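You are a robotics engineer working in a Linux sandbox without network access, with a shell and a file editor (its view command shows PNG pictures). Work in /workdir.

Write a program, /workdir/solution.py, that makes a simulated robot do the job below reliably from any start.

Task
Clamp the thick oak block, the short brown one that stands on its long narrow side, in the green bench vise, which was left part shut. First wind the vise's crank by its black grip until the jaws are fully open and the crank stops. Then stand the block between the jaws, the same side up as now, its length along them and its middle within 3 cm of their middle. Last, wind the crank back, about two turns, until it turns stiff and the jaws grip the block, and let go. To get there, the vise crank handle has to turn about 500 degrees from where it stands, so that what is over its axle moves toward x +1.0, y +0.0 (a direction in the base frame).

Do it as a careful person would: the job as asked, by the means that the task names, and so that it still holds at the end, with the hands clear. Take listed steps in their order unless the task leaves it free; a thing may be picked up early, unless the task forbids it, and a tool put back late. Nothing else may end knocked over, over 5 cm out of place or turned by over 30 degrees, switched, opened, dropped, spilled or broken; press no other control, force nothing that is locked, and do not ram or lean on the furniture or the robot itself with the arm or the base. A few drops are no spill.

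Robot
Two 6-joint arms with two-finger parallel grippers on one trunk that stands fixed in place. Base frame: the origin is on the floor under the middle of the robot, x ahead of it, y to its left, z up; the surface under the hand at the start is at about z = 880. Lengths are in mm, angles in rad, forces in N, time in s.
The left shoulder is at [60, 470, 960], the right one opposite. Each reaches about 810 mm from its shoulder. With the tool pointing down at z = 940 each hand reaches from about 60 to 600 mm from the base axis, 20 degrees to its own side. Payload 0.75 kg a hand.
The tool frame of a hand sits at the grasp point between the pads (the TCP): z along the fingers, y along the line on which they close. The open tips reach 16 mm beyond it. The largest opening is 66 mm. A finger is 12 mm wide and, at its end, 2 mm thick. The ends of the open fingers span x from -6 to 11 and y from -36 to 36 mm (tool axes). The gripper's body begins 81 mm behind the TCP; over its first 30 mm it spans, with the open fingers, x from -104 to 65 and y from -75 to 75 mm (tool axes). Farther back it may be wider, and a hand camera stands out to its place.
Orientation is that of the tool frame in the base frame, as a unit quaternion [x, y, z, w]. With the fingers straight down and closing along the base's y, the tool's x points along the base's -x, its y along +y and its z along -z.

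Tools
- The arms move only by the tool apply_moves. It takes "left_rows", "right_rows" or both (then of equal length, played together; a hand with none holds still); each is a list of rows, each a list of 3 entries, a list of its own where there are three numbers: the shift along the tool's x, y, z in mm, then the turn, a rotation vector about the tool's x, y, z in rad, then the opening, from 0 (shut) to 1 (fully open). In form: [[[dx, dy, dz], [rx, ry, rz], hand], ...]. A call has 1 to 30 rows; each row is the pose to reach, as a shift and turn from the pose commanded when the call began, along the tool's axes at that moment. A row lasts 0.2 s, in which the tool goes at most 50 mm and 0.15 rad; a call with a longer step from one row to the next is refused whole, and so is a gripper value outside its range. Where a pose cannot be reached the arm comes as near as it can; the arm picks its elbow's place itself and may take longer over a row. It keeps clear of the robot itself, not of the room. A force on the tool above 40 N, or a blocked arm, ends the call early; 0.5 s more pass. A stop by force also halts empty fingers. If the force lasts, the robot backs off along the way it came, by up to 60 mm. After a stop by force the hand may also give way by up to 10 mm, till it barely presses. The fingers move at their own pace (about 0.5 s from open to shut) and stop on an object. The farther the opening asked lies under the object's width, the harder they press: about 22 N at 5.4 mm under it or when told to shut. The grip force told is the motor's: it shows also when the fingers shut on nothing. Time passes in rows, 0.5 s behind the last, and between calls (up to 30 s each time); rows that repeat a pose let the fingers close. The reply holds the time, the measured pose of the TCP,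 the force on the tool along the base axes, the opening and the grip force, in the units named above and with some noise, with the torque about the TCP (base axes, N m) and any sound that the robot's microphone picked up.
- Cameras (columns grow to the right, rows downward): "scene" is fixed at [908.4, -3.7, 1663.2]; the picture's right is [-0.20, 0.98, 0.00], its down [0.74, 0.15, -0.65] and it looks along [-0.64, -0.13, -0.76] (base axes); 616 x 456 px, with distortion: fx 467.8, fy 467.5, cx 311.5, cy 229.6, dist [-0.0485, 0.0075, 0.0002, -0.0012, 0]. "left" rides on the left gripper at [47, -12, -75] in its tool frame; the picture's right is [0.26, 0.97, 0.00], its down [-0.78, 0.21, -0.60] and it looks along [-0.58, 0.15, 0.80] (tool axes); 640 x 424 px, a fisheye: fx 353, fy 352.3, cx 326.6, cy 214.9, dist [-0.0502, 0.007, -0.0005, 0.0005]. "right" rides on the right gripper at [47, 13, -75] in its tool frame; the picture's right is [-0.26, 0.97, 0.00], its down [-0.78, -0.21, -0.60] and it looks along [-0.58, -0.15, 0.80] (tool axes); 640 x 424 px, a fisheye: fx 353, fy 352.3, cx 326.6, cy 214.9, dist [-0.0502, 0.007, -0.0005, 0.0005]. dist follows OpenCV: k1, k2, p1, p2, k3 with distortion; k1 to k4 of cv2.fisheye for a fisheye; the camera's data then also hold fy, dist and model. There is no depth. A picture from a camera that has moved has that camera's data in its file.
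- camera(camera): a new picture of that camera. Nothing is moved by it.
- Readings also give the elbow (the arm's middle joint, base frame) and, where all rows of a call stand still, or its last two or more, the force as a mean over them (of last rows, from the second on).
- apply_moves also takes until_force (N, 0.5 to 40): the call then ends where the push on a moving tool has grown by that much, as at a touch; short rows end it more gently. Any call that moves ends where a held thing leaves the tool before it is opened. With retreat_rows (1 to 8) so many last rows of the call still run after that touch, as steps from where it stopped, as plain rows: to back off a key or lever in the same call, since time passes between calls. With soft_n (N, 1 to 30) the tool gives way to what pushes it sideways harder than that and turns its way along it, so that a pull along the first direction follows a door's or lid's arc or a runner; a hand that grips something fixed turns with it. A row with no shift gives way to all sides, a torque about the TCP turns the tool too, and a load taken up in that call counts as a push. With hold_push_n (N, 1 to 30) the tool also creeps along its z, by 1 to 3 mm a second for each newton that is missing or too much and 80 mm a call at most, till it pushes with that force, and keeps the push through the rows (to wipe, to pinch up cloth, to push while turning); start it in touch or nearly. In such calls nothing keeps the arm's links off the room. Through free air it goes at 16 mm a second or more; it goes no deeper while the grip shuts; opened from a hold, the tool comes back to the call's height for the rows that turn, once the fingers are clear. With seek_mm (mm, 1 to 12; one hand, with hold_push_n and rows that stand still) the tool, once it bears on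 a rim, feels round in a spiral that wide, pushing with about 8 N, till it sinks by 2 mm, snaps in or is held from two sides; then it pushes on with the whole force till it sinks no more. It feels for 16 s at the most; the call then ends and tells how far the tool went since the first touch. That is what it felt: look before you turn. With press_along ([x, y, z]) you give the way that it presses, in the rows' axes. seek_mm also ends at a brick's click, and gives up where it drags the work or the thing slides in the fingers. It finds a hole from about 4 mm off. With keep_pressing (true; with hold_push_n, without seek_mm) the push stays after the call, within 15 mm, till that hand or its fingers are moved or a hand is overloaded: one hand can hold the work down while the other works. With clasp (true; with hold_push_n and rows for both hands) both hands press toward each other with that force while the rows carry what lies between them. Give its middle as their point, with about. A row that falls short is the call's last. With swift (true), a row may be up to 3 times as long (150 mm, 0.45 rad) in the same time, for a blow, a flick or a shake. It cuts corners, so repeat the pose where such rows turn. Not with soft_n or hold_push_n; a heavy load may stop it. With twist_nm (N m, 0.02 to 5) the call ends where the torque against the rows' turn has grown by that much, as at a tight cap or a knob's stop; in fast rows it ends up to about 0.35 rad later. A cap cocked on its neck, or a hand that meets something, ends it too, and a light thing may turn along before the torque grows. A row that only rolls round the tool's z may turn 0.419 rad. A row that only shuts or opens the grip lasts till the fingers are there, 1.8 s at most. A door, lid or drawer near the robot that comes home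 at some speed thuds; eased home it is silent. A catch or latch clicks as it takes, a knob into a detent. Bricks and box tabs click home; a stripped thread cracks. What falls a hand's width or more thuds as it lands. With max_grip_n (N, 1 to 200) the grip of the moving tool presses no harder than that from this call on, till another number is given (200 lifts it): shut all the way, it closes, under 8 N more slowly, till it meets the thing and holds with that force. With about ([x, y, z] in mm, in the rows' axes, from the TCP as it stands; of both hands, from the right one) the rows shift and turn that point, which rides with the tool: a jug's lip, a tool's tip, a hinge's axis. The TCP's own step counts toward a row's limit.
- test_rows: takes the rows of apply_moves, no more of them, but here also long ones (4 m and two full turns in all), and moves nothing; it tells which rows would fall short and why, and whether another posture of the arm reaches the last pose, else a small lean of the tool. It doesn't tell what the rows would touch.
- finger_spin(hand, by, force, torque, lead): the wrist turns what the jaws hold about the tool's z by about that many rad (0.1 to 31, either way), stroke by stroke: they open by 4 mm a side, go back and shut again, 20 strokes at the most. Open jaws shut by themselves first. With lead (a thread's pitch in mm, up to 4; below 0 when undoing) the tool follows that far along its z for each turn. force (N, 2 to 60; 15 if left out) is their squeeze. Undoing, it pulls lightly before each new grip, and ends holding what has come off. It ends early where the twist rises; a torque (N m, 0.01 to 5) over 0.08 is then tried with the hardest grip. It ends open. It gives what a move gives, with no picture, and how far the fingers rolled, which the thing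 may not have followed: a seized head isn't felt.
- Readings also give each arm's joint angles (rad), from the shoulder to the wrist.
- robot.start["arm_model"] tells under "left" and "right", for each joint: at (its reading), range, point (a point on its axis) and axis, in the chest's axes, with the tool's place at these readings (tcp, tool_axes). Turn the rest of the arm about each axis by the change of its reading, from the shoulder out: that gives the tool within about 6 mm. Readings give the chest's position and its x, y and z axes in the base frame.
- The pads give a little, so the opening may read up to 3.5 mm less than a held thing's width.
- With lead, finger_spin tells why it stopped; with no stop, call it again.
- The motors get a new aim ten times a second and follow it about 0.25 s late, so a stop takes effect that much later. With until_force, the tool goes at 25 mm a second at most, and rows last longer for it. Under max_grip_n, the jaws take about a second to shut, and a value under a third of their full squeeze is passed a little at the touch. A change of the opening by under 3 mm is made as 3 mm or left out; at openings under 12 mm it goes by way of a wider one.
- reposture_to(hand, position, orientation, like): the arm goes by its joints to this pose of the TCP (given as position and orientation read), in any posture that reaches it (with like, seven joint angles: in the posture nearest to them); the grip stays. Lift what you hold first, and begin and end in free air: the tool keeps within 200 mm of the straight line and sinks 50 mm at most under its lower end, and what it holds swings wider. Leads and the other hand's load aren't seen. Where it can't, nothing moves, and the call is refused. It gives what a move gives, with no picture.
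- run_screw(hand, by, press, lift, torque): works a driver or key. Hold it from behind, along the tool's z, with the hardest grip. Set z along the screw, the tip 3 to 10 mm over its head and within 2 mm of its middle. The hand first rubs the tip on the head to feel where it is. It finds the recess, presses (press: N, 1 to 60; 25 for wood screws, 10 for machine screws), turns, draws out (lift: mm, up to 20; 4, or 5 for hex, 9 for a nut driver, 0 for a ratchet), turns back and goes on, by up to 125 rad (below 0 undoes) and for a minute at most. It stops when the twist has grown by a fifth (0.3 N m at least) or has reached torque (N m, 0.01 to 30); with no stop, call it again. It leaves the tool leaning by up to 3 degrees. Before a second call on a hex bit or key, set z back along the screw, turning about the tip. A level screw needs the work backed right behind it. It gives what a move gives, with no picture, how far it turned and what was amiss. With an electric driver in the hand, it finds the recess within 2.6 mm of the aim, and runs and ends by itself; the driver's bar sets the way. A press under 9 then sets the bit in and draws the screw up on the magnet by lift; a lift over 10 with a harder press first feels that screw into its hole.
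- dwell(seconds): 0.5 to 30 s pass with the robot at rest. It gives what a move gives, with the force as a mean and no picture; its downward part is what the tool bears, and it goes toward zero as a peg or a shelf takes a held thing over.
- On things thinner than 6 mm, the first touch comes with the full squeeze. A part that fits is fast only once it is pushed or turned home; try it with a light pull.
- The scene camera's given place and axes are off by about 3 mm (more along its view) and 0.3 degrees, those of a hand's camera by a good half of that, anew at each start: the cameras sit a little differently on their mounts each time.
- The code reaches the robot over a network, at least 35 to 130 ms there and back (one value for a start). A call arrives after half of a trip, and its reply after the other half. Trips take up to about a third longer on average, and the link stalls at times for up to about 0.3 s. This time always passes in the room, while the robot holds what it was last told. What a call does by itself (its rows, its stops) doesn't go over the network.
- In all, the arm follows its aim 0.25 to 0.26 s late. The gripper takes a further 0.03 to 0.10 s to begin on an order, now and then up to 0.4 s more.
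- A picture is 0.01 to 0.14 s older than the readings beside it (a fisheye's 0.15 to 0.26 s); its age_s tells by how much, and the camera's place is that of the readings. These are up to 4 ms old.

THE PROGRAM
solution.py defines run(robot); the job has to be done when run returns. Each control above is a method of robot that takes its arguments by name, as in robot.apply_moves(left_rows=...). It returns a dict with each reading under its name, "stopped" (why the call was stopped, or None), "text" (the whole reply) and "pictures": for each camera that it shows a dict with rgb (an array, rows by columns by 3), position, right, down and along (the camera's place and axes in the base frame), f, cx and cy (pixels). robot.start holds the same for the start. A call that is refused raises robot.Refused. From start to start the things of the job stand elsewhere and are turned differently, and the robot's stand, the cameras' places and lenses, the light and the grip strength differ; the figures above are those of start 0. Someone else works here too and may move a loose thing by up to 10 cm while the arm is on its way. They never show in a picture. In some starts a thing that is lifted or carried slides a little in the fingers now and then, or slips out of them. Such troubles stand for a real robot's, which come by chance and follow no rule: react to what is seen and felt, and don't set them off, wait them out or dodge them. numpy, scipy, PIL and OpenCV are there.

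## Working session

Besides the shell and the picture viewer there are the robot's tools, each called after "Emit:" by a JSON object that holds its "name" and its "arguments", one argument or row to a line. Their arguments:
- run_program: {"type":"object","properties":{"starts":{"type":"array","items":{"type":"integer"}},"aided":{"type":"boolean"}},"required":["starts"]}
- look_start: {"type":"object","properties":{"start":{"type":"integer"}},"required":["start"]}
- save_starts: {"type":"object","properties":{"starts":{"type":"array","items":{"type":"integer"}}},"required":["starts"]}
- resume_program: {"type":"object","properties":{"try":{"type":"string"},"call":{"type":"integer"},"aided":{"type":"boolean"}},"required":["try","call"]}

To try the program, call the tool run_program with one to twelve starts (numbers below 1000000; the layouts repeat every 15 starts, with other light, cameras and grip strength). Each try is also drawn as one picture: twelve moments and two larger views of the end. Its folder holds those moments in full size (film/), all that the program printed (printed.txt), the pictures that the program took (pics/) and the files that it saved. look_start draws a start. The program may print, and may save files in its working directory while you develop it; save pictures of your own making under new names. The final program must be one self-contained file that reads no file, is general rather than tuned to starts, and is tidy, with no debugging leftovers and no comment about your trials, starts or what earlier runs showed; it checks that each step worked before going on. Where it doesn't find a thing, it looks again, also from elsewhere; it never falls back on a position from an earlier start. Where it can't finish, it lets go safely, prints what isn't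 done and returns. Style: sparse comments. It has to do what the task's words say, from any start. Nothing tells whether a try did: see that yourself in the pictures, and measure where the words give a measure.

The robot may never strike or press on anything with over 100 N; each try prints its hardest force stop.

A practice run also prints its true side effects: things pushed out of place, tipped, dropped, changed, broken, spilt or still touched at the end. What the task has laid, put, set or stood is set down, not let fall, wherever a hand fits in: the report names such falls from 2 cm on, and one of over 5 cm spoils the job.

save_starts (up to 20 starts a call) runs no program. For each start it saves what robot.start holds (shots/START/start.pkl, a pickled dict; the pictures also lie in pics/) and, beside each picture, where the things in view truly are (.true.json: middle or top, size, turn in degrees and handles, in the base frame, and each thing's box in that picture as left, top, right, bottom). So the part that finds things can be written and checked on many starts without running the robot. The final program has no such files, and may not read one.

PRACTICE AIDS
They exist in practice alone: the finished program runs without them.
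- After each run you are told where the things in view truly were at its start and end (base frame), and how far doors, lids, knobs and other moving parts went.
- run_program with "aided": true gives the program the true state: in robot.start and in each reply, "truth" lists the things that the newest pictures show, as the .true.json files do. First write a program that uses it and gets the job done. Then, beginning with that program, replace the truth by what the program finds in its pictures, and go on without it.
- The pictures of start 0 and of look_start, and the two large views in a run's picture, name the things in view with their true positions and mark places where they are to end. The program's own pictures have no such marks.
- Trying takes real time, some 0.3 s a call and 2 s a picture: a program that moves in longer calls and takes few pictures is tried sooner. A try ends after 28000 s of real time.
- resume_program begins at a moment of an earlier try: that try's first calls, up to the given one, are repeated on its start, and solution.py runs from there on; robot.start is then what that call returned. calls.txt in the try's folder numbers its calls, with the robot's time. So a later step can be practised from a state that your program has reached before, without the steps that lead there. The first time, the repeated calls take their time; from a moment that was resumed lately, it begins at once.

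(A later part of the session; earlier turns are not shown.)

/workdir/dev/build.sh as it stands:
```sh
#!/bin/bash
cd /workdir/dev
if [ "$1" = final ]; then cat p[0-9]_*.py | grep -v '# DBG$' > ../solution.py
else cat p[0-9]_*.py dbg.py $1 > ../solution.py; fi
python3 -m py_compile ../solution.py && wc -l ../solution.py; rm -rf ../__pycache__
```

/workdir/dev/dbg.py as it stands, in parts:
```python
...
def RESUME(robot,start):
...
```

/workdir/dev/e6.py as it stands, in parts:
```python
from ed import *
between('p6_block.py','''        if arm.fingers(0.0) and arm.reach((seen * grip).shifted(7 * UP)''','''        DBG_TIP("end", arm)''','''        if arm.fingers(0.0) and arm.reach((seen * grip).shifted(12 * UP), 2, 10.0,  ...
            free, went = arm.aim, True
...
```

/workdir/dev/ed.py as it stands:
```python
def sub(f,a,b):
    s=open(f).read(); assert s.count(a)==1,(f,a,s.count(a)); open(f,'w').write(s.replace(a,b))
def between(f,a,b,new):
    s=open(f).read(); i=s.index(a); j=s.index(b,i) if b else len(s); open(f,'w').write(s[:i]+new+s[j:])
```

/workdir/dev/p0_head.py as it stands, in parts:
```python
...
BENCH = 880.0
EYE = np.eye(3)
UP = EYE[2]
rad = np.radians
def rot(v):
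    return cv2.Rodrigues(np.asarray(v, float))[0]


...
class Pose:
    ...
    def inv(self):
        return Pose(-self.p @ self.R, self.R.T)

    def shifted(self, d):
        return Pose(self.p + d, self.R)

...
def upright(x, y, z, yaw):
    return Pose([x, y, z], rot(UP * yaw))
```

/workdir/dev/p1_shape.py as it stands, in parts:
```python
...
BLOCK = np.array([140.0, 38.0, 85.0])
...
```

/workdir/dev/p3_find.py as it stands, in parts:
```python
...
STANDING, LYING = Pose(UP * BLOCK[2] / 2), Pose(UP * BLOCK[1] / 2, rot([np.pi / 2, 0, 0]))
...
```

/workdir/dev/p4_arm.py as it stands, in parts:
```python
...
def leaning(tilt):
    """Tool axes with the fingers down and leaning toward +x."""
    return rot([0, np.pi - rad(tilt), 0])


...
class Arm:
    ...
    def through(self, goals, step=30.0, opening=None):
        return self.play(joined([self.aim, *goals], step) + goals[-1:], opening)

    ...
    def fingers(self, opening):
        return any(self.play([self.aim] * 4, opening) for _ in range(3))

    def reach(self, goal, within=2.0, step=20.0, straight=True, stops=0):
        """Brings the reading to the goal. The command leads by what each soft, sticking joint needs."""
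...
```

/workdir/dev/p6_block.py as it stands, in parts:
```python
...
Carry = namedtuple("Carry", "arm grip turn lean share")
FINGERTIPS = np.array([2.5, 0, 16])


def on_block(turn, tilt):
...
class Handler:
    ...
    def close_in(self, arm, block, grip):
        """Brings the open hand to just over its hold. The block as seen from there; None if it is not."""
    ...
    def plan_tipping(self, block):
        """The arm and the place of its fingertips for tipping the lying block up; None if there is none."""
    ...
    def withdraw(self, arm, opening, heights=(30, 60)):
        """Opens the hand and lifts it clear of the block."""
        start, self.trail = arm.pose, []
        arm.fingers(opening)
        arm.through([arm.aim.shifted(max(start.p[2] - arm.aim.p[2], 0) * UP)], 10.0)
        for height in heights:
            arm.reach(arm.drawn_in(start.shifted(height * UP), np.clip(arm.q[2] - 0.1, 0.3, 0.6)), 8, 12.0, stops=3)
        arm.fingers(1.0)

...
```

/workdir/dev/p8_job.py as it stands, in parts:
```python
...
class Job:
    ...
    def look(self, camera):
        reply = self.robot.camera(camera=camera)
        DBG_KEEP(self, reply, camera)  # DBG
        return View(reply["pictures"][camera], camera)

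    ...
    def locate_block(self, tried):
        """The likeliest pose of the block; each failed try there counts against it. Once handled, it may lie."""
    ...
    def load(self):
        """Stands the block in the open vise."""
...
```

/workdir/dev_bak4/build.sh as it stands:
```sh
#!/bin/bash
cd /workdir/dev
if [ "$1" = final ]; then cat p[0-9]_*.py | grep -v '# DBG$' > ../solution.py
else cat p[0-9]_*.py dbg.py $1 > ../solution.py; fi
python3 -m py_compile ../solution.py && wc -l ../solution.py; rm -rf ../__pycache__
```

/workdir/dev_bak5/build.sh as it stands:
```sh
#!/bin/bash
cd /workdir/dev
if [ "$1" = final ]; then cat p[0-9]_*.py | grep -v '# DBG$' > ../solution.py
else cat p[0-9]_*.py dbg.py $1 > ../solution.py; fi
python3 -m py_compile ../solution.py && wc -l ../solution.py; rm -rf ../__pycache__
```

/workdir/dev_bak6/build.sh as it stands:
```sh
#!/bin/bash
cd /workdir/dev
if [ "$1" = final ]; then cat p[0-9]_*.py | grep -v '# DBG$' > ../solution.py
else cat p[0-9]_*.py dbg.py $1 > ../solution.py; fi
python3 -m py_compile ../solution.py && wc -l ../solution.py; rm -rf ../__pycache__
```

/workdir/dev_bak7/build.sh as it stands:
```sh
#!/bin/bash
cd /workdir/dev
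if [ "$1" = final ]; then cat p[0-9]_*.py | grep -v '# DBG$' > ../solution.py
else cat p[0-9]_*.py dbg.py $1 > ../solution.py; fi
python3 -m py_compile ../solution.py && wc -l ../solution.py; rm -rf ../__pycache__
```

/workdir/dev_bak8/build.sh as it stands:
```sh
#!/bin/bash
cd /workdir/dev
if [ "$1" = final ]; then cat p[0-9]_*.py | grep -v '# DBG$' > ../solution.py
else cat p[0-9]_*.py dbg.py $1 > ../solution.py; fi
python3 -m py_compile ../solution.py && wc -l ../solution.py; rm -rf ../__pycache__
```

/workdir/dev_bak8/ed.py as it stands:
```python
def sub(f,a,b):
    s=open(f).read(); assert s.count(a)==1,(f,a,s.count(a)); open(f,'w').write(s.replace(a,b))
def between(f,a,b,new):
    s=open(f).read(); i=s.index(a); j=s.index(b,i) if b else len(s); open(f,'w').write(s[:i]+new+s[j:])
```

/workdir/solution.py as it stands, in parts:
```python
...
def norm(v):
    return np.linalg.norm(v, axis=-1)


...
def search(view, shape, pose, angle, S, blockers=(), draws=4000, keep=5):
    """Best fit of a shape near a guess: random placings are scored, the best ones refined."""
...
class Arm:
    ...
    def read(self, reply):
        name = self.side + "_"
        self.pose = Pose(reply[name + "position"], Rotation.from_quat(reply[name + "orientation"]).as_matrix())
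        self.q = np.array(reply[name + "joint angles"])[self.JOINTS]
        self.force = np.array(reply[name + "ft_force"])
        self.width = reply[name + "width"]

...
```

```bash
cd /workdir/dev; python3 - <<'E'
from ed import *
sub('p6_block.py','''        arm.fingers(opening)
        arm.through([arm.aim.shifted(max(''','''        arm.fingers(opening)
        if opening and BLOCK[1] < arm.width < SPAN * opening - 4:
            # The fingertips are wedged between the jaws.
            arm.fingers((arm.width + BLOCK[1]) / 2 / SPAN)
        arm.through([arm.aim.shifted(max(''')
sub('p6_block.py','''FINGERTIPS = np.array([2.5, 0, 16])
''','''FINGERTIPS = np.array([2.5, 0, 16])
SPAN = 66.0
''')
E
grep -n camera ../runs/054_start88/calls.txt | sed -n 9,20p; sed -n 1,3p ../runs/054_start88/calls.txt; grep -m3 '^vise' ../runs/054_start88/log.txt; ls /workdir/shots | tr '\n' ' '; cat dv.py
```

```text
92:92 169.7 s camera
97:97 176.8 s camera
107:107 186.8 s camera
116:116 200.8 s camera
118:118 208.8 s camera
121:121 213.1 s camera
142:142 234.8 s camera
156:156 254.9 s camera
158:158 262.4 s camera
161:161 266.7 s camera
171:171 276.8 s camera
185:185 291.1 s camera
1 10.2 s apply_moves
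2 13.8 s apply_moves
3 15.0 s reposture_to
vise scene (array([ 370.9, -198.7,  875.3]), np.float64(90.15273910496505), np.float64(86.17240113913697), np.float64(0.46609264451671095), 252)
0 1 10 11 12 13 14 15 16 17 18 19 2 20 21 22 23 24 25 26 27 28 29 3 30 31 32 33 34 35 36 37 38 39 4 44 5 6 69 7 8 9 import json,pickle,glob,sys,os,time
from PIL import Image
for f in sorted(glob.glob('/workdir/dev/p[0-9]_*.py')): exec(compile(open(f).read(),f,'exec'))
exec(open('/workdir/dev/dbg.py').read())
from common import load
from mont import mont
np.set_printoptions(precision=1,suppress=True,linewidth=200)
def tv(T):
    h=T['vise crank handle']; u=-np.array(h['axis']); u/=np.linalg.norm(u); a=rad(h['now'])
    o=np.array(h['pivot'])-(90-LEAD*a)*u
    return upright(o[0],o[1],880,np.arctan2(u[1],u[0])),a
def tb(T):
    b=T['oak corner block']; return upright(b['centre'][0],b['centre'][1],b['centre'][2]+.5,rad(b['yaw']))
def draw(view,items,k=2,crop=True):
    im=cv2.resize(view.rgb,None,fx=k,fy=k,interpolation=cv2.INTER_CUBIC); A=[]
    for parts,pose,*bl in items:
        e=outline(parts,pose,view,bl[0] if bl else ()); xy=view.project(pose(e.P)); A.append(xy)
        for p,kd in zip(xy,e.kind):
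            if np.abs(p).max()<2000: cv2.circle(im,tuple(((p+.5)*k-.5).round().astype(int)),1 if k<3 else 2,[(0,255,255),(255,0,0),(255,255,0),(0,0,255)][kd],-1)
    if crop:
        A=np.vstack(A); lo=np.clip(A.min(0)-15,0,None)*k; hi=np.clip(A.max(0)+15,20,2000)*k
        im=im[int(lo[1]):int(hi[1]),int(lo[0]):int(hi[0])]
    return im
```

Emit:
{"name": "save_starts", "arguments": {
  "starts": [88]
}}

```text
shots/88: start.pkl, pics/000_scene.true.json, pics/000_right.true.json, pics/000_left.true.json
```

```bash
cd /workdir/dev; cat > x13.py <<'E'
def run(robot):
    job = RESUME(robot, 88); h = job.handler
    job.vise = upright(370.9, -198.7, BENCH, rad(90.15)); job.angle = 0.0
    h.left_at = np.array([720., -215, 922])
    block = job.locate_block([])
    if (h.left_at - block.p) @ block.R[:, 2] > 0: block = Pose(block.p, rot(UP * np.pi) @ block.R)
    arm, grip = h.plan_tipping(block); out = -block.R[:, 2]
    seen = h.close_in(arm, block, grip)
    def log(tag):
        b = TRUTH.get('oak corner block', {}); f = arm.pose(FINGERTIPS)
        print(tag, 'tip out %.1f z %.1f' % ((f - block.p) @ out, f[2]), 'lead out %.0f z %.0f' % ((arm.aim.p - arm.pose.p) @ out, (arm.aim.p - arm.pose.p)[2]), 'Fz %.0f' % arm.force[2], 'block out %.1f z %.0f tilt %s yaw %s' % ((np.array(b['centre']) - block.p) @ out, b['centre'][2], b['tilt'], b['yaw']))
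    print('seen out', (seen.p - block.p) @ out, seen.p, grip.R)
    arm.fingers(0.0); arm.reach((seen * grip).shifted(12 * UP - 3 * out), 2, 10.0, stops=1); log('over'); job.look(arm.side)
    free, went = arm.aim, True
    while went and arm.force[2] < 24 and arm.aim.p[2] > free.p[2] - 40 and arm.pose.p[2] > BENCH + 25:
        before = arm.pose.p[2]
        went = arm.through([arm.aim.shifted(-7 * UP)]); log('down')
        free = arm.aim if before - arm.pose.p[2] > 3 else free
    for k in range(18):
        arm.through([arm.aim.shifted(3 * out)]); log('draw'); job.look(arm.side)
        if arm.pose(FINGERTIPS)[2] < 895: break
    h.withdraw(arm, 0.0, (45, 90)); log('end')
E
./build.sh x13.py
```

```text
1614 ../solution.py
```

Emit:
{"name": "resume_program", "arguments": {
  "try": "054_start88",
  "call": 116,
  "aided": true
}}

```text
start 88: the program ran to its end; ended at 243 s after 36 calls; force stops 0; side effects: vise block tipped; picture: runs/058_start88/film.png
truly, at the start (base frame, mm): vise crank handle middle [358.0, -59.0, 925.0], turned to 500.0 degrees (shut 0.0, open 2880.0); oak corner block middle [714.0, -218.0, 922.0], turned 0.0 degrees; vise jaws top [370.0, -203.0, 960.0], turned 180.0 degrees; vise sliding jaw middle [370.0, -175.0, 960.0], slid to 8.3 (shut 0.0, open 48.0)
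truly, at the end (base frame, mm): vise crank handle middle [370.0, -51.0, 959.0], turned to 0.0 degrees (shut 0.0, open 2880.0); oak corner block middle [714.0, -278.0, 899.0], turned 6.0 degrees; cedar shim middle [670.0, -360.0, 883.0], turned -2.0 degrees; cedar shim middle [670.0, -410.0, 883.0], turned 3.0 degrees; vise sliding jaw middle [370.0, -167.0, 960.0], slid to 0.0 (shut 0.0, open 48.0); countertop sample middle [650.0, -580.0, 940.0], turned 180.0 degrees
truly, parts that move: vise crank handle turns from 0 (shut) to 2880 (open) degrees: 500 at the start, -0 to 500.6 on the way, 0 at the end; vise sliding jaw slides from 0 (shut) to 48 (open) mm: 8.3 at the start, 0 to 8.3 on the way, 0 at the end
seen out 11.924309076091097 [ 719.3 -266.   901.6] [[-0.8  0.   0.6]
 [-0.6 -0.3 -0.7]
 [ 0.2 -0.9  0.3]]
over tip out 42.1 z 932.6 lead out 0 z 18 Fz -7 block out 3.4 z 899 tilt 90 yaw 4.0
down tip out 42.3 z 933.5 lead out -0 z 10 Fz 2 block out 3.4 z 899 tilt 90 yaw 4.0
down tip out 42.8 z 930.2 lead out -1 z 7 Fz 3 block out 3.4 z 899 tilt 90 yaw 4.0
down tip out 42.1 z 925.5 lead out 0 z 4 Fz 4 block out 3.4 z 899 tilt 90 yaw 4.0
down tip out 43.0 z 925.3 lead out -1 z -2 Fz 8 block out 3.4 z 899 tilt 90 yaw 4.0
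down tip out 43.3 z 925.2 lead out -1 z -9 Fz 11 block out 3.4 z 899 tilt 90 yaw 4.0
down tip out 43.6 z 925.3 lead out -1 z -16 Fz 12 block out 3.4 z 899 tilt 90 yaw 4.0
down tip out 43.7 z 925.2 lead out -1 z -23 Fz 16 block out 3.4 z 899 tilt 90 yaw 4.0
down tip out 44.6 z 925.2 lead out -2 z -30 Fz 16 block out 3.4 z 899 tilt 90 yaw 4.0
down tip out 45.0 z 925.0 lead out -3 z -36 Fz 19 block out 3.4 z 899 tilt 90 yaw 4.0
draw tip out 45.4 z 925.0 lead out 0 z -36 Fz 16 block out 3.4 z 899 tilt 90 yaw 4.0
draw tip out 48.2 z 925.0 lead out 0 z -36 Fz 14 block out 3.4 z 899 tilt 90 yaw 4.0
draw tip out 51.0 z 925.0 lead out 0 z -36 Fz 14 block out 3.4 z 899 tilt 90 yaw 4.0
draw tip out 58.8 z 893.0 lead out -4 z -5 Fz 3 block out 1.4 z 899 tilt 90 yaw 5.0
end tip out 59.4 z 984.7 lead out -2 z 27 Fz 1 block out 0.4 z 899 tilt 90 yaw 6.0
```

```bash
cd /workdir/dev; cat > x13.py <<'E'
GAP, LEAN, D, STEPMM = 24.0, 30, 9, 3
def on_edge(along, lean, tilt, spin):
    axes = rot([-rad(LEAN), 0, 0]) @ leaning(tilt) @ rot(UP * spin)
    tip = FINGERTIPS - EYE[1] * np.sign(axes[1, 1]) * GAP / 2
    return LYING.inv() * Pose([along, BLOCK[2] / 2 - D, BLOCK[1]] - axes @ tip, axes)
def run(robot):
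    job = RESUME(robot, 88); h = job.handler
    job.vise = upright(370.9, -198.7, BENCH, rad(90.15)); job.angle = 0.0
    h.left_at = np.array([720., -215, 922])
    block = job.locate_block([])
    if (h.left_at - block.p) @ block.R[:, 2] > 0: block = Pose(block.p, rot(UP * np.pi) @ block.R)
    arm, grip = h.plan_tipping(block); out = -block.R[:, 2]
    seen = h.close_in(arm, block, grip)
    tip = FINGERTIPS + EYE[1] * np.sign((block * grip).R[2, 1]) * GAP / 2
    def log(tag):
        b = TRUTH.get('oak corner block', {}); f = arm.pose(tip)
        print(tag, 'tip out %.1f z %.1f' % ((f - block.p) @ out, f[2]), 'lead out %.0f z %.0f' % ((arm.aim.p - arm.pose.p) @ out, (arm.aim.p - arm.pose.p)[2]), 'Fz %.0f' % arm.force[2], 'block out %.1f z %.0f tilt %s yaw %s' % ((np.array(b['centre']) - block.p) @ out, b['centre'][2], b['tilt'], b['yaw']))
    print('seen out', (seen.p - block.p) @ out, seen.p)
    arm.fingers(GAP / SPAN); arm.reach((seen * grip).shifted(12 * UP - 3 * out), 2, 10.0, stops=1); log('over'); job.look(arm.side)
    free, went = arm.aim, True
    while went and arm.force[2] < 24 and arm.aim.p[2] > free.p[2] - 40 and arm.pose.p[2] > BENCH + 25:
        before = arm.pose.p[2]
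        went = arm.through([arm.aim.shifted(-7 * UP)])
        free = arm.aim if before - arm.pose.p[2] > 3 else free
    log('down')
    for k in range(18):
        arm.through([arm.aim.shifted(STEPMM * out)]); log('draw')
        if arm.pose(tip)[2] < 903: break
    h.withdraw(arm, GAP / SPAN, (45, 90)); log('end')
E
./build.sh x13.py
```

```text
1621 ../solution.py
```

Emit:
{"name": "resume_program", "arguments": {
  "try": "054_start88",
  "call": 116,
  "aided": true
}}

```text
start 88: the program ran to its end; ended at 241 s after 31 calls; force stops 0; side effects: vise block tipped; picture: runs/059_start88/film.png
truly, at the start (base frame, mm): vise crank handle middle [358.0, -59.0, 925.0], turned to 500.0 degrees (shut 0.0, open 2880.0); oak corner block middle [714.0, -218.0, 922.0], turned 0.0 degrees; vise jaws top [370.0, -203.0, 960.0], turned 180.0 degrees; vise sliding jaw middle [370.0, -175.0, 960.0], slid to 8.3 (shut 0.0, open 48.0)
truly, at the end (base frame, mm): vise crank handle middle [370.0, -51.0, 959.0], turned to 0.0 degrees (shut 0.0, open 2880.0); oak corner block middle [714.0, -275.0, 899.0], turned 4.0 degrees; vise jaws top [370.0, -195.0, 960.0], turned 180.0 degrees; cedar shim middle [670.0, -360.0, 883.0], turned -2.0 degrees; cedar shim middle [670.0, -410.0, 883.0], turned 3.0 degrees; vise sliding jaw middle [370.0, -167.0, 960.0], slid to 0.0 (shut 0.0, open 48.0); countertop sample middle [650.0, -580.0, 940.0], turned 180.0 degrees
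truly, parts that move: vise crank handle turns from 0 (shut) to 2880 (open) degrees: 500 at the start, 0 to 500 on the way, 0 at the end; vise sliding jaw slides from 0 (shut) to 48 (open) mm: 8.3 at the start, 0 to 8.3 on the way, 0 at the end
seen out 10.999048847394853 [ 718.3 -267.   900.7]
over tip out 41.1 z 929.4 lead out -3 z -2 Fz 5 block out 3.3 z 899 tilt 90 yaw 4.0
down tip out 41.4 z 922.1 lead out -3 z -43 Fz 22 block out 3.3 z 899 tilt 90 yaw 4.0
draw tip out 41.7 z 921.9 lead out -0 z -43 Fz 20 block out 3.3 z 899 tilt 90 yaw 4.0
draw tip out 41.9 z 922.0 lead out 3 z -43 Fz 19 block out 3.3 z 899 tilt 90 yaw 4.0
draw tip out 42.9 z 922.2 lead out 5 z -43 Fz 19 block out 3.3 z 899 tilt 90 yaw 4.0
draw tip out 44.8 z 922.3 lead out 6 z -43 Fz 17 block out 3.3 z 899 tilt 90 yaw 4.0
draw tip out 47.0 z 922.0 lead out 6 z -43 Fz 17 block out 3.3 z 899 tilt 90 yaw 4.0
draw tip out 49.4 z 922.4 lead out 7 z -43 Fz 17 block out 3.3 z 899 tilt 90 yaw 4.0
draw tip out 53.2 z 922.0 lead out 6 z -43 Fz 17 block out 3.3 z 899 tilt 90 yaw 4.0
draw tip out 61.9 z 898.8 lead out 0 z 0 Fz -1 block out 3.3 z 899 tilt 90 yaw 4.0
end tip out 61.5 z 990.3 lead out -0 z 19 Fz -4 block out 3.3 z 899 tilt 90 yaw 4.0
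```

```bash
cd /workdir/dev; ls ../runs/058_start88/*.pkl; python3 - <<'E'
import pickle,glob,cv2,numpy as np
fs=sorted(glob.glob('/workdir/runs/058_start88/k*_right.pkl'))[-6:]
ims=[pickle.load(open(f,'rb'))['reply']['pictures']['right']['rgb'][:340,100:560,::-1] for f in fs]
cv2.imwrite('/workdir/pics/m.png',np.vstack([np.hstack(ims[:3]),np.hstack(ims[3:])]))
E
```

```text
../runs/058_start88/k001_scene.pkl
../runs/058_start88/k002_right.pkl
../runs/058_start88/k003_right.pkl
../runs/058_start88/k004_right.pkl
../runs/058_start88/k005_right.pkl
../runs/058_start88/k006_right.pkl
../runs/058_start88/k007_right.pkl
../runs/058_start88/k008_right.pkl
../runs/058_start88/rec.pkl
```

View /workdir/pics/m.png

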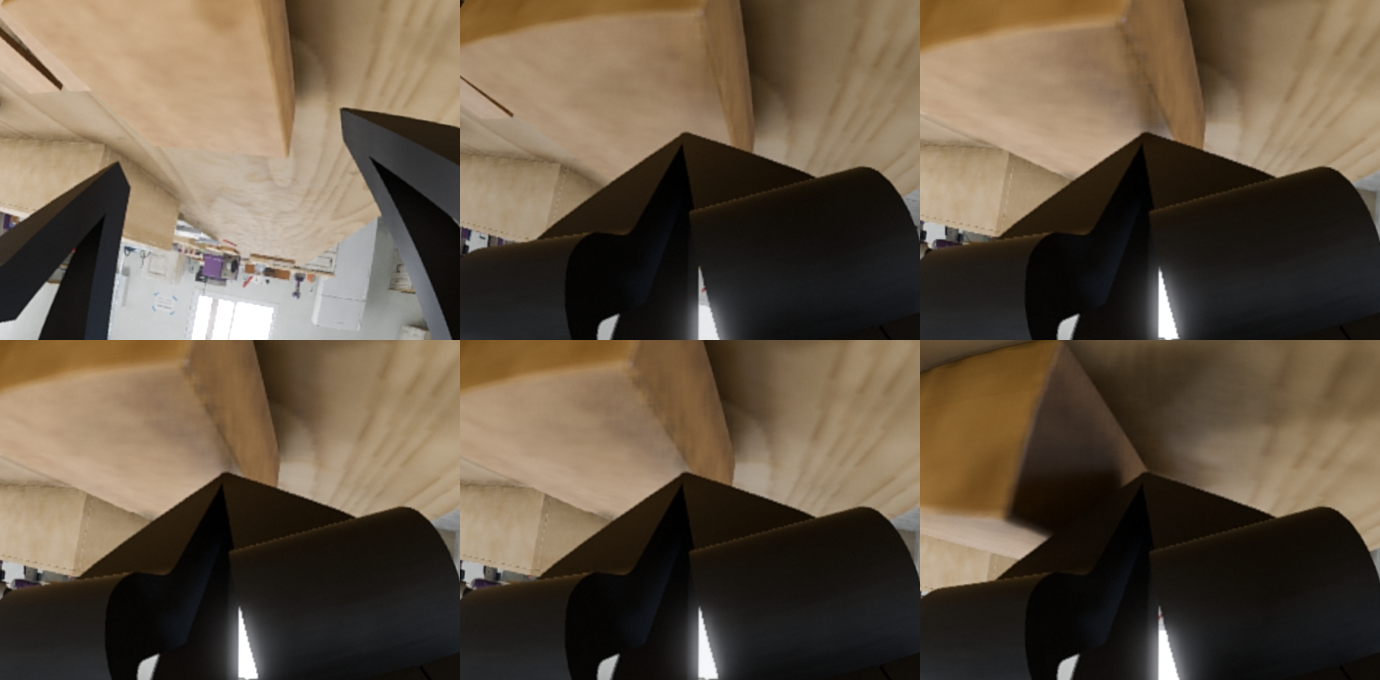

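```bash
cd /workdir/dev; sed -i 's/arm.force\[2\] < 24 and arm.aim.p\[2\] > free.p\[2\] - 40/arm.force[2] < 31 and arm.aim.p[2] > free.p[2] - 75/; s/^GAP, LEAN, D, STEPMM = .*/GAP, LEAN, D, STEPMM = 30.0, 35, 8, 4/' x13.py; ./build.sh x13.py
```

```text
1621 ../solution.py
```

Emit:
{"name": "resume_program", "arguments": {
  "try": "054_start88",
  "call": 116,
  "aided": true
}}

```text
start 88: the program crashed; ended at 201 s after 1 calls; force stops 0; side effects: vise block tipped; picture: runs/060_start88/film.png
truly, at the start (base frame, mm): vise crank handle middle [358.0, -59.0, 925.0], turned to 500.0 degrees (shut 0.0, open 2880.0); oak corner block middle [714.0, -218.0, 922.0], turned 0.0 degrees; vise jaws top [370.0, -203.0, 960.0], turned 180.0 degrees; vise sliding jaw middle [370.0, -175.0, 960.0], slid to 8.3 (shut 0.0, open 48.0)
truly, at the end (base frame, mm): vise crank handle middle [370.0, -51.0, 959.0], turned to 0.0 degrees (shut 0.0, open 2880.0); oak corner block middle [714.0, -275.0, 899.0], turned 4.0 degrees; vise jaws top [370.0, -195.0, 960.0], turned 180.0 degrees; wood glue bottle middle [370.0, -670.0, 962.0], turned 160.0 degrees; vise sliding jaw middle [370.0, -167.0, 960.0], slid to 0.0 (shut 0.0, open 48.0); masking tape roll middle [310.0, -810.0, 898.0], turned 0.0 degrees
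truly, parts that move: vise crank handle turns from 0 (shut) to 2880 (open) degrees: 500 at the start, 0 to 500 on the way, 0 at the end; vise sliding jaw slides from 0 (shut) to 48 (open) mm: 8.3 at the start, 0 to 8.3 on the way, 0 at the end
Traceback (most recent call last):
  File "solution.py", line 1604, in run
    arm, grip = h.plan_tipping(block); out = -block.R[:, 2]
    ^^^^^^^^^
TypeError: cannot unpack non-iterable NoneType object
```

```bash
cd /workdir/dev; sed -i 's/^GAP, LEAN, D, STEPMM = .*/GAP, LEAN, D, STEPMM = 24.0, 30, 8, 4/' x13.py; ./build.sh x13.py
```

```text
1621 ../solution.py
```

Emit:
{"name": "resume_program", "arguments": {
  "try": "054_start88",
  "call": 116,
  "aided": true
}}

```text
start 88: the program ran to its end; ended at 256 s after 46 calls; force stops 1, the hardest at 40 N; side effects: vise block tipped; picture: runs/061_start88/film.png
truly, at the start (base frame, mm): vise crank handle middle [358.0, -59.0, 925.0], turned to 500.0 degrees (shut 0.0, open 2880.0); oak corner block middle [714.0, -218.0, 922.0], turned 0.0 degrees; vise jaws top [370.0, -203.0, 960.0], turned 180.0 degrees; vise sliding jaw middle [370.0, -175.0, 960.0], slid to 8.3 (shut 0.0, open 48.0)
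truly, at the end (base frame, mm): vise crank handle middle [370.0, -51.0, 959.0], turned to -0.0 degrees (shut 0.0, open 2880.0); oak corner block middle [714.0, -275.0, 899.0], turned 4.0 degrees; vise jaws top [370.0, -195.0, 960.0], turned 180.0 degrees; cedar shim middle [670.0, -360.0, 883.0], turned -2.0 degrees; cedar shim middle [670.0, -410.0, 883.0], turned 3.0 degrees; vise sliding jaw middle [370.0, -167.0, 960.0], slid to -0.0 (shut 0.0, open 48.0); countertop sample middle [650.0, -580.0, 940.0], turned 180.0 degrees
truly, parts that move: vise crank handle turns from 0 (shut) to 2880 (open) degrees: 500 at the start, 0 to 500 on the way, -0 at the end; vise sliding jaw slides from 0 (shut) to 48 (open) mm: 8.3 at the start, 0 to 8.3 on the way, -0 at the end
seen out 10.65308544831041 [ 719.5 -267.2  901.4]
over tip out 41.4 z 930.4 lead out -3 z 1 Fz 5 block out 3.3 z 899 tilt 90 yaw 4.0
down tip out 43.0 z 921.4 lead out -5 z -73 Fz 33 block out 3.3 z 899 tilt 90 yaw 4.0
draw tip out 43.4 z 922.7 lead out 0 z 0 Fz 1 block out 3.3 z 899 tilt 90 yaw 4.0
draw tip out 44.6 z 923.6 lead out 3 z -1 Fz 0 block out 3.3 z 899 tilt 90 yaw 4.0
draw tip out 49.9 z 928.2 lead out 2 z -6 Fz 0 block out 3.3 z 899 tilt 90 yaw 4.0
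draw tip out 53.9 z 928.8 lead out 2 z -6 Fz -1 block out 3.3 z 899 tilt 90 yaw 4.0
draw tip out 57.8 z 928.5 lead out 2 z -6 Fz -1 block out 3.3 z 899 tilt 90 yaw 4.0
draw tip out 61.8 z 928.6 lead out 2 z -6 Fz -0 block out 3.3 z 899 tilt 90 yaw 4.0
draw tip out 65.4 z 929.2 lead out 2 z -7 Fz 0 block out 3.3 z 899 tilt 90 yaw 4.0
draw tip out 69.4 z 927.7 lead out 2 z -5 Fz 0 block out 3.3 z 899 tilt 90 yaw 4.0
draw tip out 74.0 z 928.5 lead out 1 z -6 Fz 1 block out 3.3 z 899 tilt 90 yaw 4.0
draw tip out 78.2 z 929.1 lead out 1 z -7 Fz -1 block out 3.3 z 899 tilt 90 yaw 4.0
draw tip out 81.6 z 928.9 lead out 2 z -6 Fz 0 block out 3.3 z 899 tilt 90 yaw 4.0
draw tip out 83.4 z 931.2 lead out 4 z -9 Fz -0 block out 3.3 z 899 tilt 90 yaw 4.0
draw tip out 84.9 z 932.5 lead out 6 z -10 Fz 1 block out 3.3 z 899 tilt 90 yaw 4.0
draw tip out 87.2 z 932.6 lead out 8 z -10 Fz 0 block out 3.3 z 899 tilt 90 yaw 4.0
draw tip out 90.7 z 933.5 lead out 9 z -11 Fz 1 block out 3.3 z 899 tilt 90 yaw 4.0
draw tip out 93.6 z 934.2 lead out 10 z -12 Fz 1 block out 3.3 z 899 tilt 90 yaw 4.0
draw tip out 97.0 z 935.1 lead out 10 z -13 Fz 0 block out 3.3 z 899 tilt 90 yaw 4.0
draw tip out 100.1 z 935.9 lead out 11 z -13 Fz 0 block out 3.3 z 899 tilt 90 yaw 4.0
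end tip out 94.5 z 1026.2 lead out -3 z 18 Fz 2 block out 3.3 z 899 tilt 90 yaw 4.0
```

```bash
cd /workdir/dev; sed -i 's/arm.force\[2\] < 31 and arm.aim.p\[2\] > free.p\[2\] - 75/arm.force[2] < 26 and arm.aim.p[2] > free.p[2] - 60/; s/if arm.pose(tip)\[2\] < 903: break/if arm.pose(tip)[2] < 903 or arm.force[2] < 3: break/' x13.py; ./build.sh x13.py
```

```text
1621 ../solution.py
```

Emit:
{"name": "resume_program", "arguments": {
  "try": "054_start88",
  "call": 116,
  "aided": true
}}

```text
start 88: the program ran to its end; ended at 240 s after 30 calls; force stops 0; side effects: vise block tipped; picture: runs/062_start88/film.png
truly, at the start (base frame, mm): vise crank handle middle [358.0, -59.0, 925.0], turned to 500.0 degrees (shut 0.0, open 2880.0); oak corner block middle [714.0, -218.0, 922.0], turned 0.0 degrees; vise jaws top [370.0, -203.0, 960.0], turned 180.0 degrees; vise sliding jaw middle [370.0, -175.0, 960.0], slid to 8.3 (shut 0.0, open 48.0)
truly, at the end (base frame, mm): vise crank handle middle [370.0, -51.0, 959.0], turned to 0.0 degrees (shut 0.0, open 2880.0); oak corner block middle [714.0, -275.0, 899.0], turned 4.0 degrees; vise jaws top [370.0, -195.0, 960.0], turned 180.0 degrees; cedar shim middle [670.0, -360.0, 883.0], turned -2.0 degrees; cedar shim middle [670.0, -410.0, 883.0], turned 3.0 degrees; vise sliding jaw middle [370.0, -167.0, 960.0], slid to 0.0 (shut 0.0, open 48.0); countertop sample middle [650.0, -580.0, 940.0], turned 180.0 degrees
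truly, parts that move: vise crank handle turns from 0 (shut) to 2880 (open) degrees: 500 at the start, 0 to 500 on the way, 0 at the end; vise sliding jaw slides from 0 (shut) to 48 (open) mm: 8.3 at the start, 0 to 8.3 on the way, 0 at the end
seen out 10.89103374218637 [ 718.3 -267.1  900.3]
over tip out 41.2 z 929.3 lead out -3 z 0 Fz 5 block out 3.3 z 899 tilt 90 yaw 4.0
down tip out 41.8 z 922.1 lead out -3 z -55 Fz 27 block out 3.3 z 899 tilt 90 yaw 4.0
draw tip out 42.3 z 921.8 lead out 0 z -54 Fz 23 block out 3.3 z 899 tilt 90 yaw 4.0
draw tip out 43.3 z 921.9 lead out 3 z -54 Fz 23 block out 3.3 z 899 tilt 90 yaw 4.0
draw tip out 45.2 z 921.7 lead out 5 z -54 Fz 22 block out 3.3 z 899 tilt 90 yaw 4.0
draw tip out 47.6 z 921.8 lead out 7 z -54 Fz 21 block out 3.3 z 899 tilt 90 yaw 4.0
draw tip out 52.1 z 922.1 lead out 7 z -54 Fz 21 block out 3.3 z 899 tilt 90 yaw 4.0
draw tip out 61.7 z 898.8 lead out 0 z 0 Fz 3 block out 3.3 z 899 tilt 90 yaw 4.0
end tip out 62.7 z 988.7 lead out -0 z 18 Fz -8 block out 3.3 z 899 tilt 90 yaw 4.0
```

```bash
cd /workdir/dev; ./build.sh
```

```text
1592 ../solution.py
```

Emit:
{"name": "run_program", "arguments": {
  "starts": [104]
}}

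```text
start 104: the program ran to its end; ended at 482 s after 296 calls; force stops 0; side effects: none; picture: runs/063_start104/film.png
truly, at the start (base frame, mm): vise crank handle middle [366.0, 211.0, 925.0], turned to 500.0 degrees (shut 0.0, open 2880.0); oak corner block middle [668.0, 282.0, 922.0], turned 45.0 degrees; vise jaws top [476.0, 118.0, 960.0], turned -135.0 degrees; vise sliding jaw middle [456.0, 138.0, 960.0], slid to 8.3 (shut 0.0, open 48.0)
truly, at the end (base frame, mm): vise crank handle middle [372.0, 212.0, 958.0], turned to 742.7 degrees (shut 0.0, open 2880.0); oak corner block middle [473.0, 117.0, 1003.0], turned 45.0 degrees; vise sliding jaw middle [459.0, 135.0, 960.0], slid to 12.4 (shut 0.0, open 48.0)
truly, parts that move: vise crank handle turns from 0 (shut) to 2880 (open) degrees: 500 at the start, -0 to 742.7 on the way, 742.7 at the end; vise sliding jaw slides from 0 (shut) to 48 (open) mm: 8.3 at the start, 0 to 12.4 on the way, 12.4 at the end
The block is clamped in the vise.
```

```bash
cd /workdir/dev; grep -E '^  block|^grasp off|^seated' ../runs/063_start104/log.txt | cut -c1-200; python3 - <<'E'
import pickle, numpy as np
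np.set_printoptions(precision=1,suppress=True,linewidth=220)
R=pickle.load(open('/workdir/runs/063_start104/rec.pkl','rb'))
i=max(i for i,r in enumerate(R) if 35<r['w']<39 and r['side']=='left')
for r in R[i-1:i+9]: print(r['side'],round(r['clock'],1),'p',r['pose'][0],'lead',(r['aim'][0]-r['pose'][0]),'F',r['f'],r['w'],bool(r['stopped']))
E
```

```text
  block 9 left s 53.1 m 0.49 c 1.94 n 146 wood 1.00 [664.1 287.2 911.8] [ 0.3  2.6 46.4] true None None
  block 10 left s 22.6 m 0.35 c 0.60 n 102 wood 1.00 [669.8 287.5 916.8] [-0.1  2.  47.6] true None None
grasp off [ 0.2 -1.   1. ] [666.9 284.5 911.8] [ 0.5  1.   0.4 -0.8  1.5  1.4] lead [-0.5 -1.6 -0.1]
seated [-3.3  1.1  2.2]
left 243.8 p [ 460.3  127.2 1029.3] lead [ 0.1  1.1 -9.3] F [  9.7 -21.6  19. ] 37.6 False
left 245.4 p [ 460.6  127.4 1030.1] lead [-0.2  0.9  5.2] F [-13.3  21.8  -9.7] 37.6 False
left 248.0 p [ 464.3  123.7 1030.7] lead [-3.9  4.6  4.6] F [ 0.1  6.6 -5.6] 50.2 False
left 249.0 p [ 464.4  123.6 1030.6] lead [-4.   4.7  4.7] F [ 1.   6.  -4.7] 50.2 False
left 250.4 p [ 457.4  131.1 1056.9] lead [-1.   0.8  7.7] F [-10.   17.2  -7.8] 52.7 False
left 251.9 p [ 457.   133.1 1087.2] lead [-2.1  2.1 10.4] F [-8.2 15.  -8.9] 52.6 False
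left 253.5 p [ 456.8  133.  1087.3] lead [-1.9  2.2 10.3] F [ 3.4 -3.4  0.2] 65.6 False
right 257.6 p [ 284.4 -468.6 1176.6] lead [-4.4 -1.4  3.1] F [11.5  1.9  9.6] 66.0 False
left 264.5 p [ 376.1  320.6 1095.9] lead [-4.8 -0.8  9.2] F [18.9  0.8  2.4] 65.6 False
left 267.1 p [ 384.3  356.3 1034.9] lead [-0.8 -0.6 -4.6] F [0.9 1.3 5.6] 65.6 False
```

```bash
cd /workdir/dev; awk '$2>225 && $2<240' ../runs/056_start104/calls.txt; cat > x14.py <<'E'
def run(robot):
    job = RESUME(robot, 44); arm = job.arms[0]
    rec = pickle.load(open("/workdir/runs/056_start104/rec.pkl", "rb"))
    arm.aim = Pose(*rec[120]["aim"])
    job.handler.withdraw(arm, 0.8)
    for r in _REC: print(round(r['clock'], 1), r['pose'][0], r['aim'][0] - r['pose'][0], r['f'], r['w'], r['stopped'])
E
./build.sh x14.py
```

```text
141 225.5 s apply_moves
142 226.4 s apply_moves
143 227.8 s apply_moves
144 227.8 s camera
145 228.4 s camera
146 234.9 s apply_moves
147 235.9 s apply_moves
148 237.1 s apply_moves
149 238.7 s apply_moves
150 239.8 s apply_moves
1598 ../solution.py
```

Emit:
{"name": "resume_program", "arguments": {
  "try": "056_start104",
  "call": 145
}}

```text
start 104: the program ran to its end; ended at 241 s after 6 calls; force stops 0; side effects: none; picture: runs/064_start104/film.png
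truly, at the start (base frame, mm): vise crank handle middle [366.0, 211.0, 925.0], turned to 500.0 degrees (shut 0.0, open 2880.0); oak corner block middle [668.0, 282.0, 922.0], turned 45.0 degrees; vise jaws top [476.0, 118.0, 960.0], turned -135.0 degrees; vise sliding jaw middle [456.0, 138.0, 960.0], slid to 8.3 (shut 0.0, open 48.0)
truly, at the end (base frame, mm): vise crank handle middle [368.0, 225.0, 959.0], turned to 1.8 degrees (shut 0.0, open 2880.0); oak corner block middle [470.0, 123.0, 1002.0], turned 45.0 degrees; vise sliding jaw middle [450.0, 144.0, 960.0], slid to 0.0 (shut 0.0, open 48.0); cedar shim middle [799.0, 219.0, 883.0], turned 43.0 degrees; wood glue bottle middle [806.0, -212.0, 962.0], turned -155.0 degrees; cedar shim middle [834.0, 184.0, 883.0], turned 48.0 degrees
truly, parts that move: vise crank handle turns from 0 (shut) to 2880 (open) degrees: 500 at the start, -0 to 500 on the way, 1.8 at the end; vise sliding jaw slides from 0 (shut) to 48 (open) mm: 8.3 at the start, 0 to 8.3 on the way, 0 at the end
234.6 [ 466.6  126.7 1027.7] [-0.8  1.9  3.9] [ 2.7 -4.   2.8] 44.2 None
236.0 [ 466.1  127.1 1028.8] [-0.3  1.5  2.8] [-8.4 11.9 -4.4] 41.0 None
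236.9 [ 466.1  127.1 1028.9] [-0.3  1.5  2.7] [-7.4 11.7 -2.6] 41.0 None
238.3 [ 464.6  128.8 1057.6] [-0.   1.6  2.6] [-14.5  22.5  -9. ] 41.2 None
239.9 [ 459.9  135.5 1081.6] [-1.   3.4  8.3] [-10.6  15.6  -9.2] 41.0 None
241.4 [ 459.1  135.9 1086.2] [-0.2  3.   3.7] [-13.7  19.7 -10. ] 66.0 None
```

```bash
cd /workdir/dev; python3 - <<'E'
import glob,re,numpy as np
for f in sorted(glob.glob('../runs/0[1-6][0-9]_start*/log.txt')):
    if f.split('/')[2][:3] not in ('013','014','015','016','029','030','031','032','033','053','054','056'): continue
    seen={}; 
    for l in open(f):
        if l.startswith('  cand'):
            t=l.split(); v=[float(x) for x in re.findall(r'-?\d+\.?\d*',l.split('[')[1].split(']')[0])]
            seen.setdefault(t[1],(t[2],v))
    if len(seen)>1: print(f.split('/')[2],[(k,c,np.round(v[:2]).tolist()) for k,(c,v) in seen.items()][:4])
E
./build.sh final; python3 - <<'E'
import ast,re,collections
s=open('/workdir/solution.py').read(); t=ast.parse(s)
words=collections.Counter(re.findall(r'[A-Za-z_]\w*',s))
defs=[n.name for n in ast.walk(t) if isinstance(n,(ast.FunctionDef,ast.ClassDef))]+[n.id for n in ast.walk(t) if isinstance(n,ast.Name) and isinstance(n.ctx,ast.Store)]+[a.asname or a.name for n in ast.walk(t) if isinstance(n,(ast.Import,ast.ImportFrom)) for a in n.names]+[n.attr for n in ast.walk(t) if isinstance(n,ast.Attribute) and isinstance(n.ctx,ast.Store)]
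print('once',sorted({d for d in defs if words[d]<2}))
for fn in ast.walk(t):
    if isinstance(fn,ast.FunctionDef):
        st={n.id for n in ast.walk(fn) if isinstance(n,ast.Name) and isinstance(n.ctx,ast.Store)}|{a.arg for a in fn.args.args}
        ld={n.id for n in ast.walk(fn) if isinstance(n,ast.Name) and isinstance(n.ctx,ast.Load)}
        if st-ld-{'_','self'}: print(fn.name,st-ld)
print('long',[(i+1,len(l)) for i,l in enumerate(s.split('\n')) if len(l)>120])
print([l for l in s.split('\n') if re.search(r'LOG|DBG|open\(|pickle|truth"|print',l)])
print([l.strip() for l in s.split('\n') if '#' in l])
E
```

```text
013_start19 [('9', 'scene', [558.0, 261.0]), ('12', 'scene', [558.0, 261.0])]
013_start21 [('9', 'scene', [675.0, -261.0]), ('12', 'scene', [675.0, -261.0])]
016_start44 [('8', 'scene', [666.0, 284.0]), ('15', 'scene', [582.0, 243.0]), ('16', 'left', [546.0, 386.0]), ('17', 'right', [473.0, -346.0])]
016_start48 [('9', 'scene', [512.0, -367.0]), ('17', 'scene', [515.0, -368.0])]
029_start49 [('10', 'scene', [562.0, 273.0]), ('11', 'left', [563.0, 273.0])]
031_start63 [('12', 'scene', [215.0, -334.0]), ('13', 'right', [517.0, -356.0])]
032_start68 [('11', 'scene', [228.0, -339.0]), ('12', 'right', [546.0, -335.0])]
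033_start72 [('8', 'scene', [660.0, -275.0]), ('16', 'scene', [663.0, -274.0])]
054_start80 [('8', 'scene', [678.0, -248.0]), ('17', 'scene', [675.0, -248.0])]
054_start81 [('8', 'scene', [681.0, -255.0]), ('16', 'scene', [683.0, -254.0])]
054_start86 [('10', 'scene', [608.0, 281.0]), ('18', 'scene', [594.0, 301.0])]
054_start88 [('8', 'scene', [716.0, -222.0]), ('12', 'scene', [716.0, -271.0]), ('16', 'scene', [714.0, -271.0]), ('21', 'scene', [669.0, -319.0])]
056_start92 [('8', 'scene', [705.0, -238.0]), ('17', 'scene', [703.0, -239.0])]
1477 ../solution.py
once ['__mul__']
long [(503, 121), (721, 121), (800, 121), (865, 123), (889, 124), (1066, 126), (1212, 121), (1231, 128), (1424, 127)]
['        print("Not done:", trouble)', '        print("The block is clamped in the vise.")']
['# ---------------------------------------------------------------- shapes', '# Vise frame: on the bench under the middle of the open jaws, x toward the crank, z up.', "# The crank's angle counts from the open stop, where the grip stands over the axle.", '# ---------------------------------------------------------------- pictures', "# Where the open fingers stand in the left hand's picture, as angles from its axis.", '# ---------------------------------------------------------------- fitting shapes to pictures', '# ---------------------------------------------------------------- arms', '# ---------------------------------------------------------------- the crank', '# ---------------------------------------------------------------- the block', '# From so near only the top is in view, which tells the sideways error but not height or length.', '# The fingertips are wedged between the jaws.', '# ---------------------------------------------------------------- the job']
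```

```bash
cd /workdir/dev; python3 - <<'E'
import glob,re,json,numpy as np
true={}
for s in range(15):
    T=json.load(open(f'/workdir/shots/{s}/pics/000_scene.true.json'))
    T=T if isinstance(T,list) else T.get('things',T)
    b=[t for t in T if t['name']=='oak corner block']
    if b: true[s]=np.array(b[0]['centre'][:2])
n=0
for f in sorted(glob.glob('../runs/0[1-6][0-9]_start*/log.txt')):
    d=f.split('/')[2]
    if d[:3] not in ('013','014','015','016','029','030','031','032','033','053','054','056'): continue
    s=int(d.split('start')[1])%15; L=open(f).read().split('\n')
    g=[l for l in L if l.startswith('grasp off')]
    if not g or s not in true: continue
    v=np.array([float(x) for x in re.findall(r'-?\d+\.?\d*',g[0].split('[')[2].split(']')[0])]); n+=1
    e=v[:2]-true[s]
    if np.linalg.norm(e)>20: print(d,e)
print(n,true)
E
sed -n '503p;721p;800p;865p;889p;1066p;1212p;1231p;1424p' ../solution.py
```

```text
054_start87 [23.  -2.2]
72 {0: array([ 605., -222.]), 1: array([670., 298.]), 2: array([ 710., -237.]), 3: array([ 517., -362.]), 4: array([560., 267.]), 5: array([ 674., -245.]), 6: array([ 673., -257.]), 7: array([ 602., -231.]), 8: array([ 534., -333.]), 9: array([ 638., -211.]), 10: array([ 663., -176.]), 11: array([602., 257.]), 12: array([ 664., -274.]), 13: array([ 714., -218.]), 14: array([668., 282.])}
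TRUNK = [slab(-245, 180, 605, 700, 835), Rod(np.array([-205.0, 0, 835]), np.array([-205.0, 0, 1600]), 40, OTHER)], ORIGIN
            return all(self.room(q, things) > min(40.0, ends[0] + rate * norm(q - start), ends[1] + rate * norm(q - end))
        worst = {bend: min(max(self.strokes(bend, a * STEP, way), default=[-9])[0] for a in range(24) for way in (1, -1))
            turn = max(rad(np.arange(-180, 180, 2)), key=lambda t: crank_support(view, body, job.angle + t) - 1.5 * abs(t))
                     if self.passable([near, *line(near, pose, 15.0)], margin) and self.passable([pose, pose], 0.12)), near)
        fit = max((search(view, block_shape, block, 0.0, loose(view, block, s, s / 2), blockers) for s in (shift, 2 * shift)),
        free = (np.array(q) for _, q in sorted(options, reverse=True) if watcher.room(np.array(q), things + worker) > 60)
            block = self.locate(block, freedoms(block, size * np.array([6, 4, 5]), size * np.array([2, 4, 2]), self.arm.pose.p))
                fit = search(view, block_shape, seat, 0.0, freedoms(seat, (15, 5, 3), (1, 1.5, 2)), self.blockers(view.camera))
```

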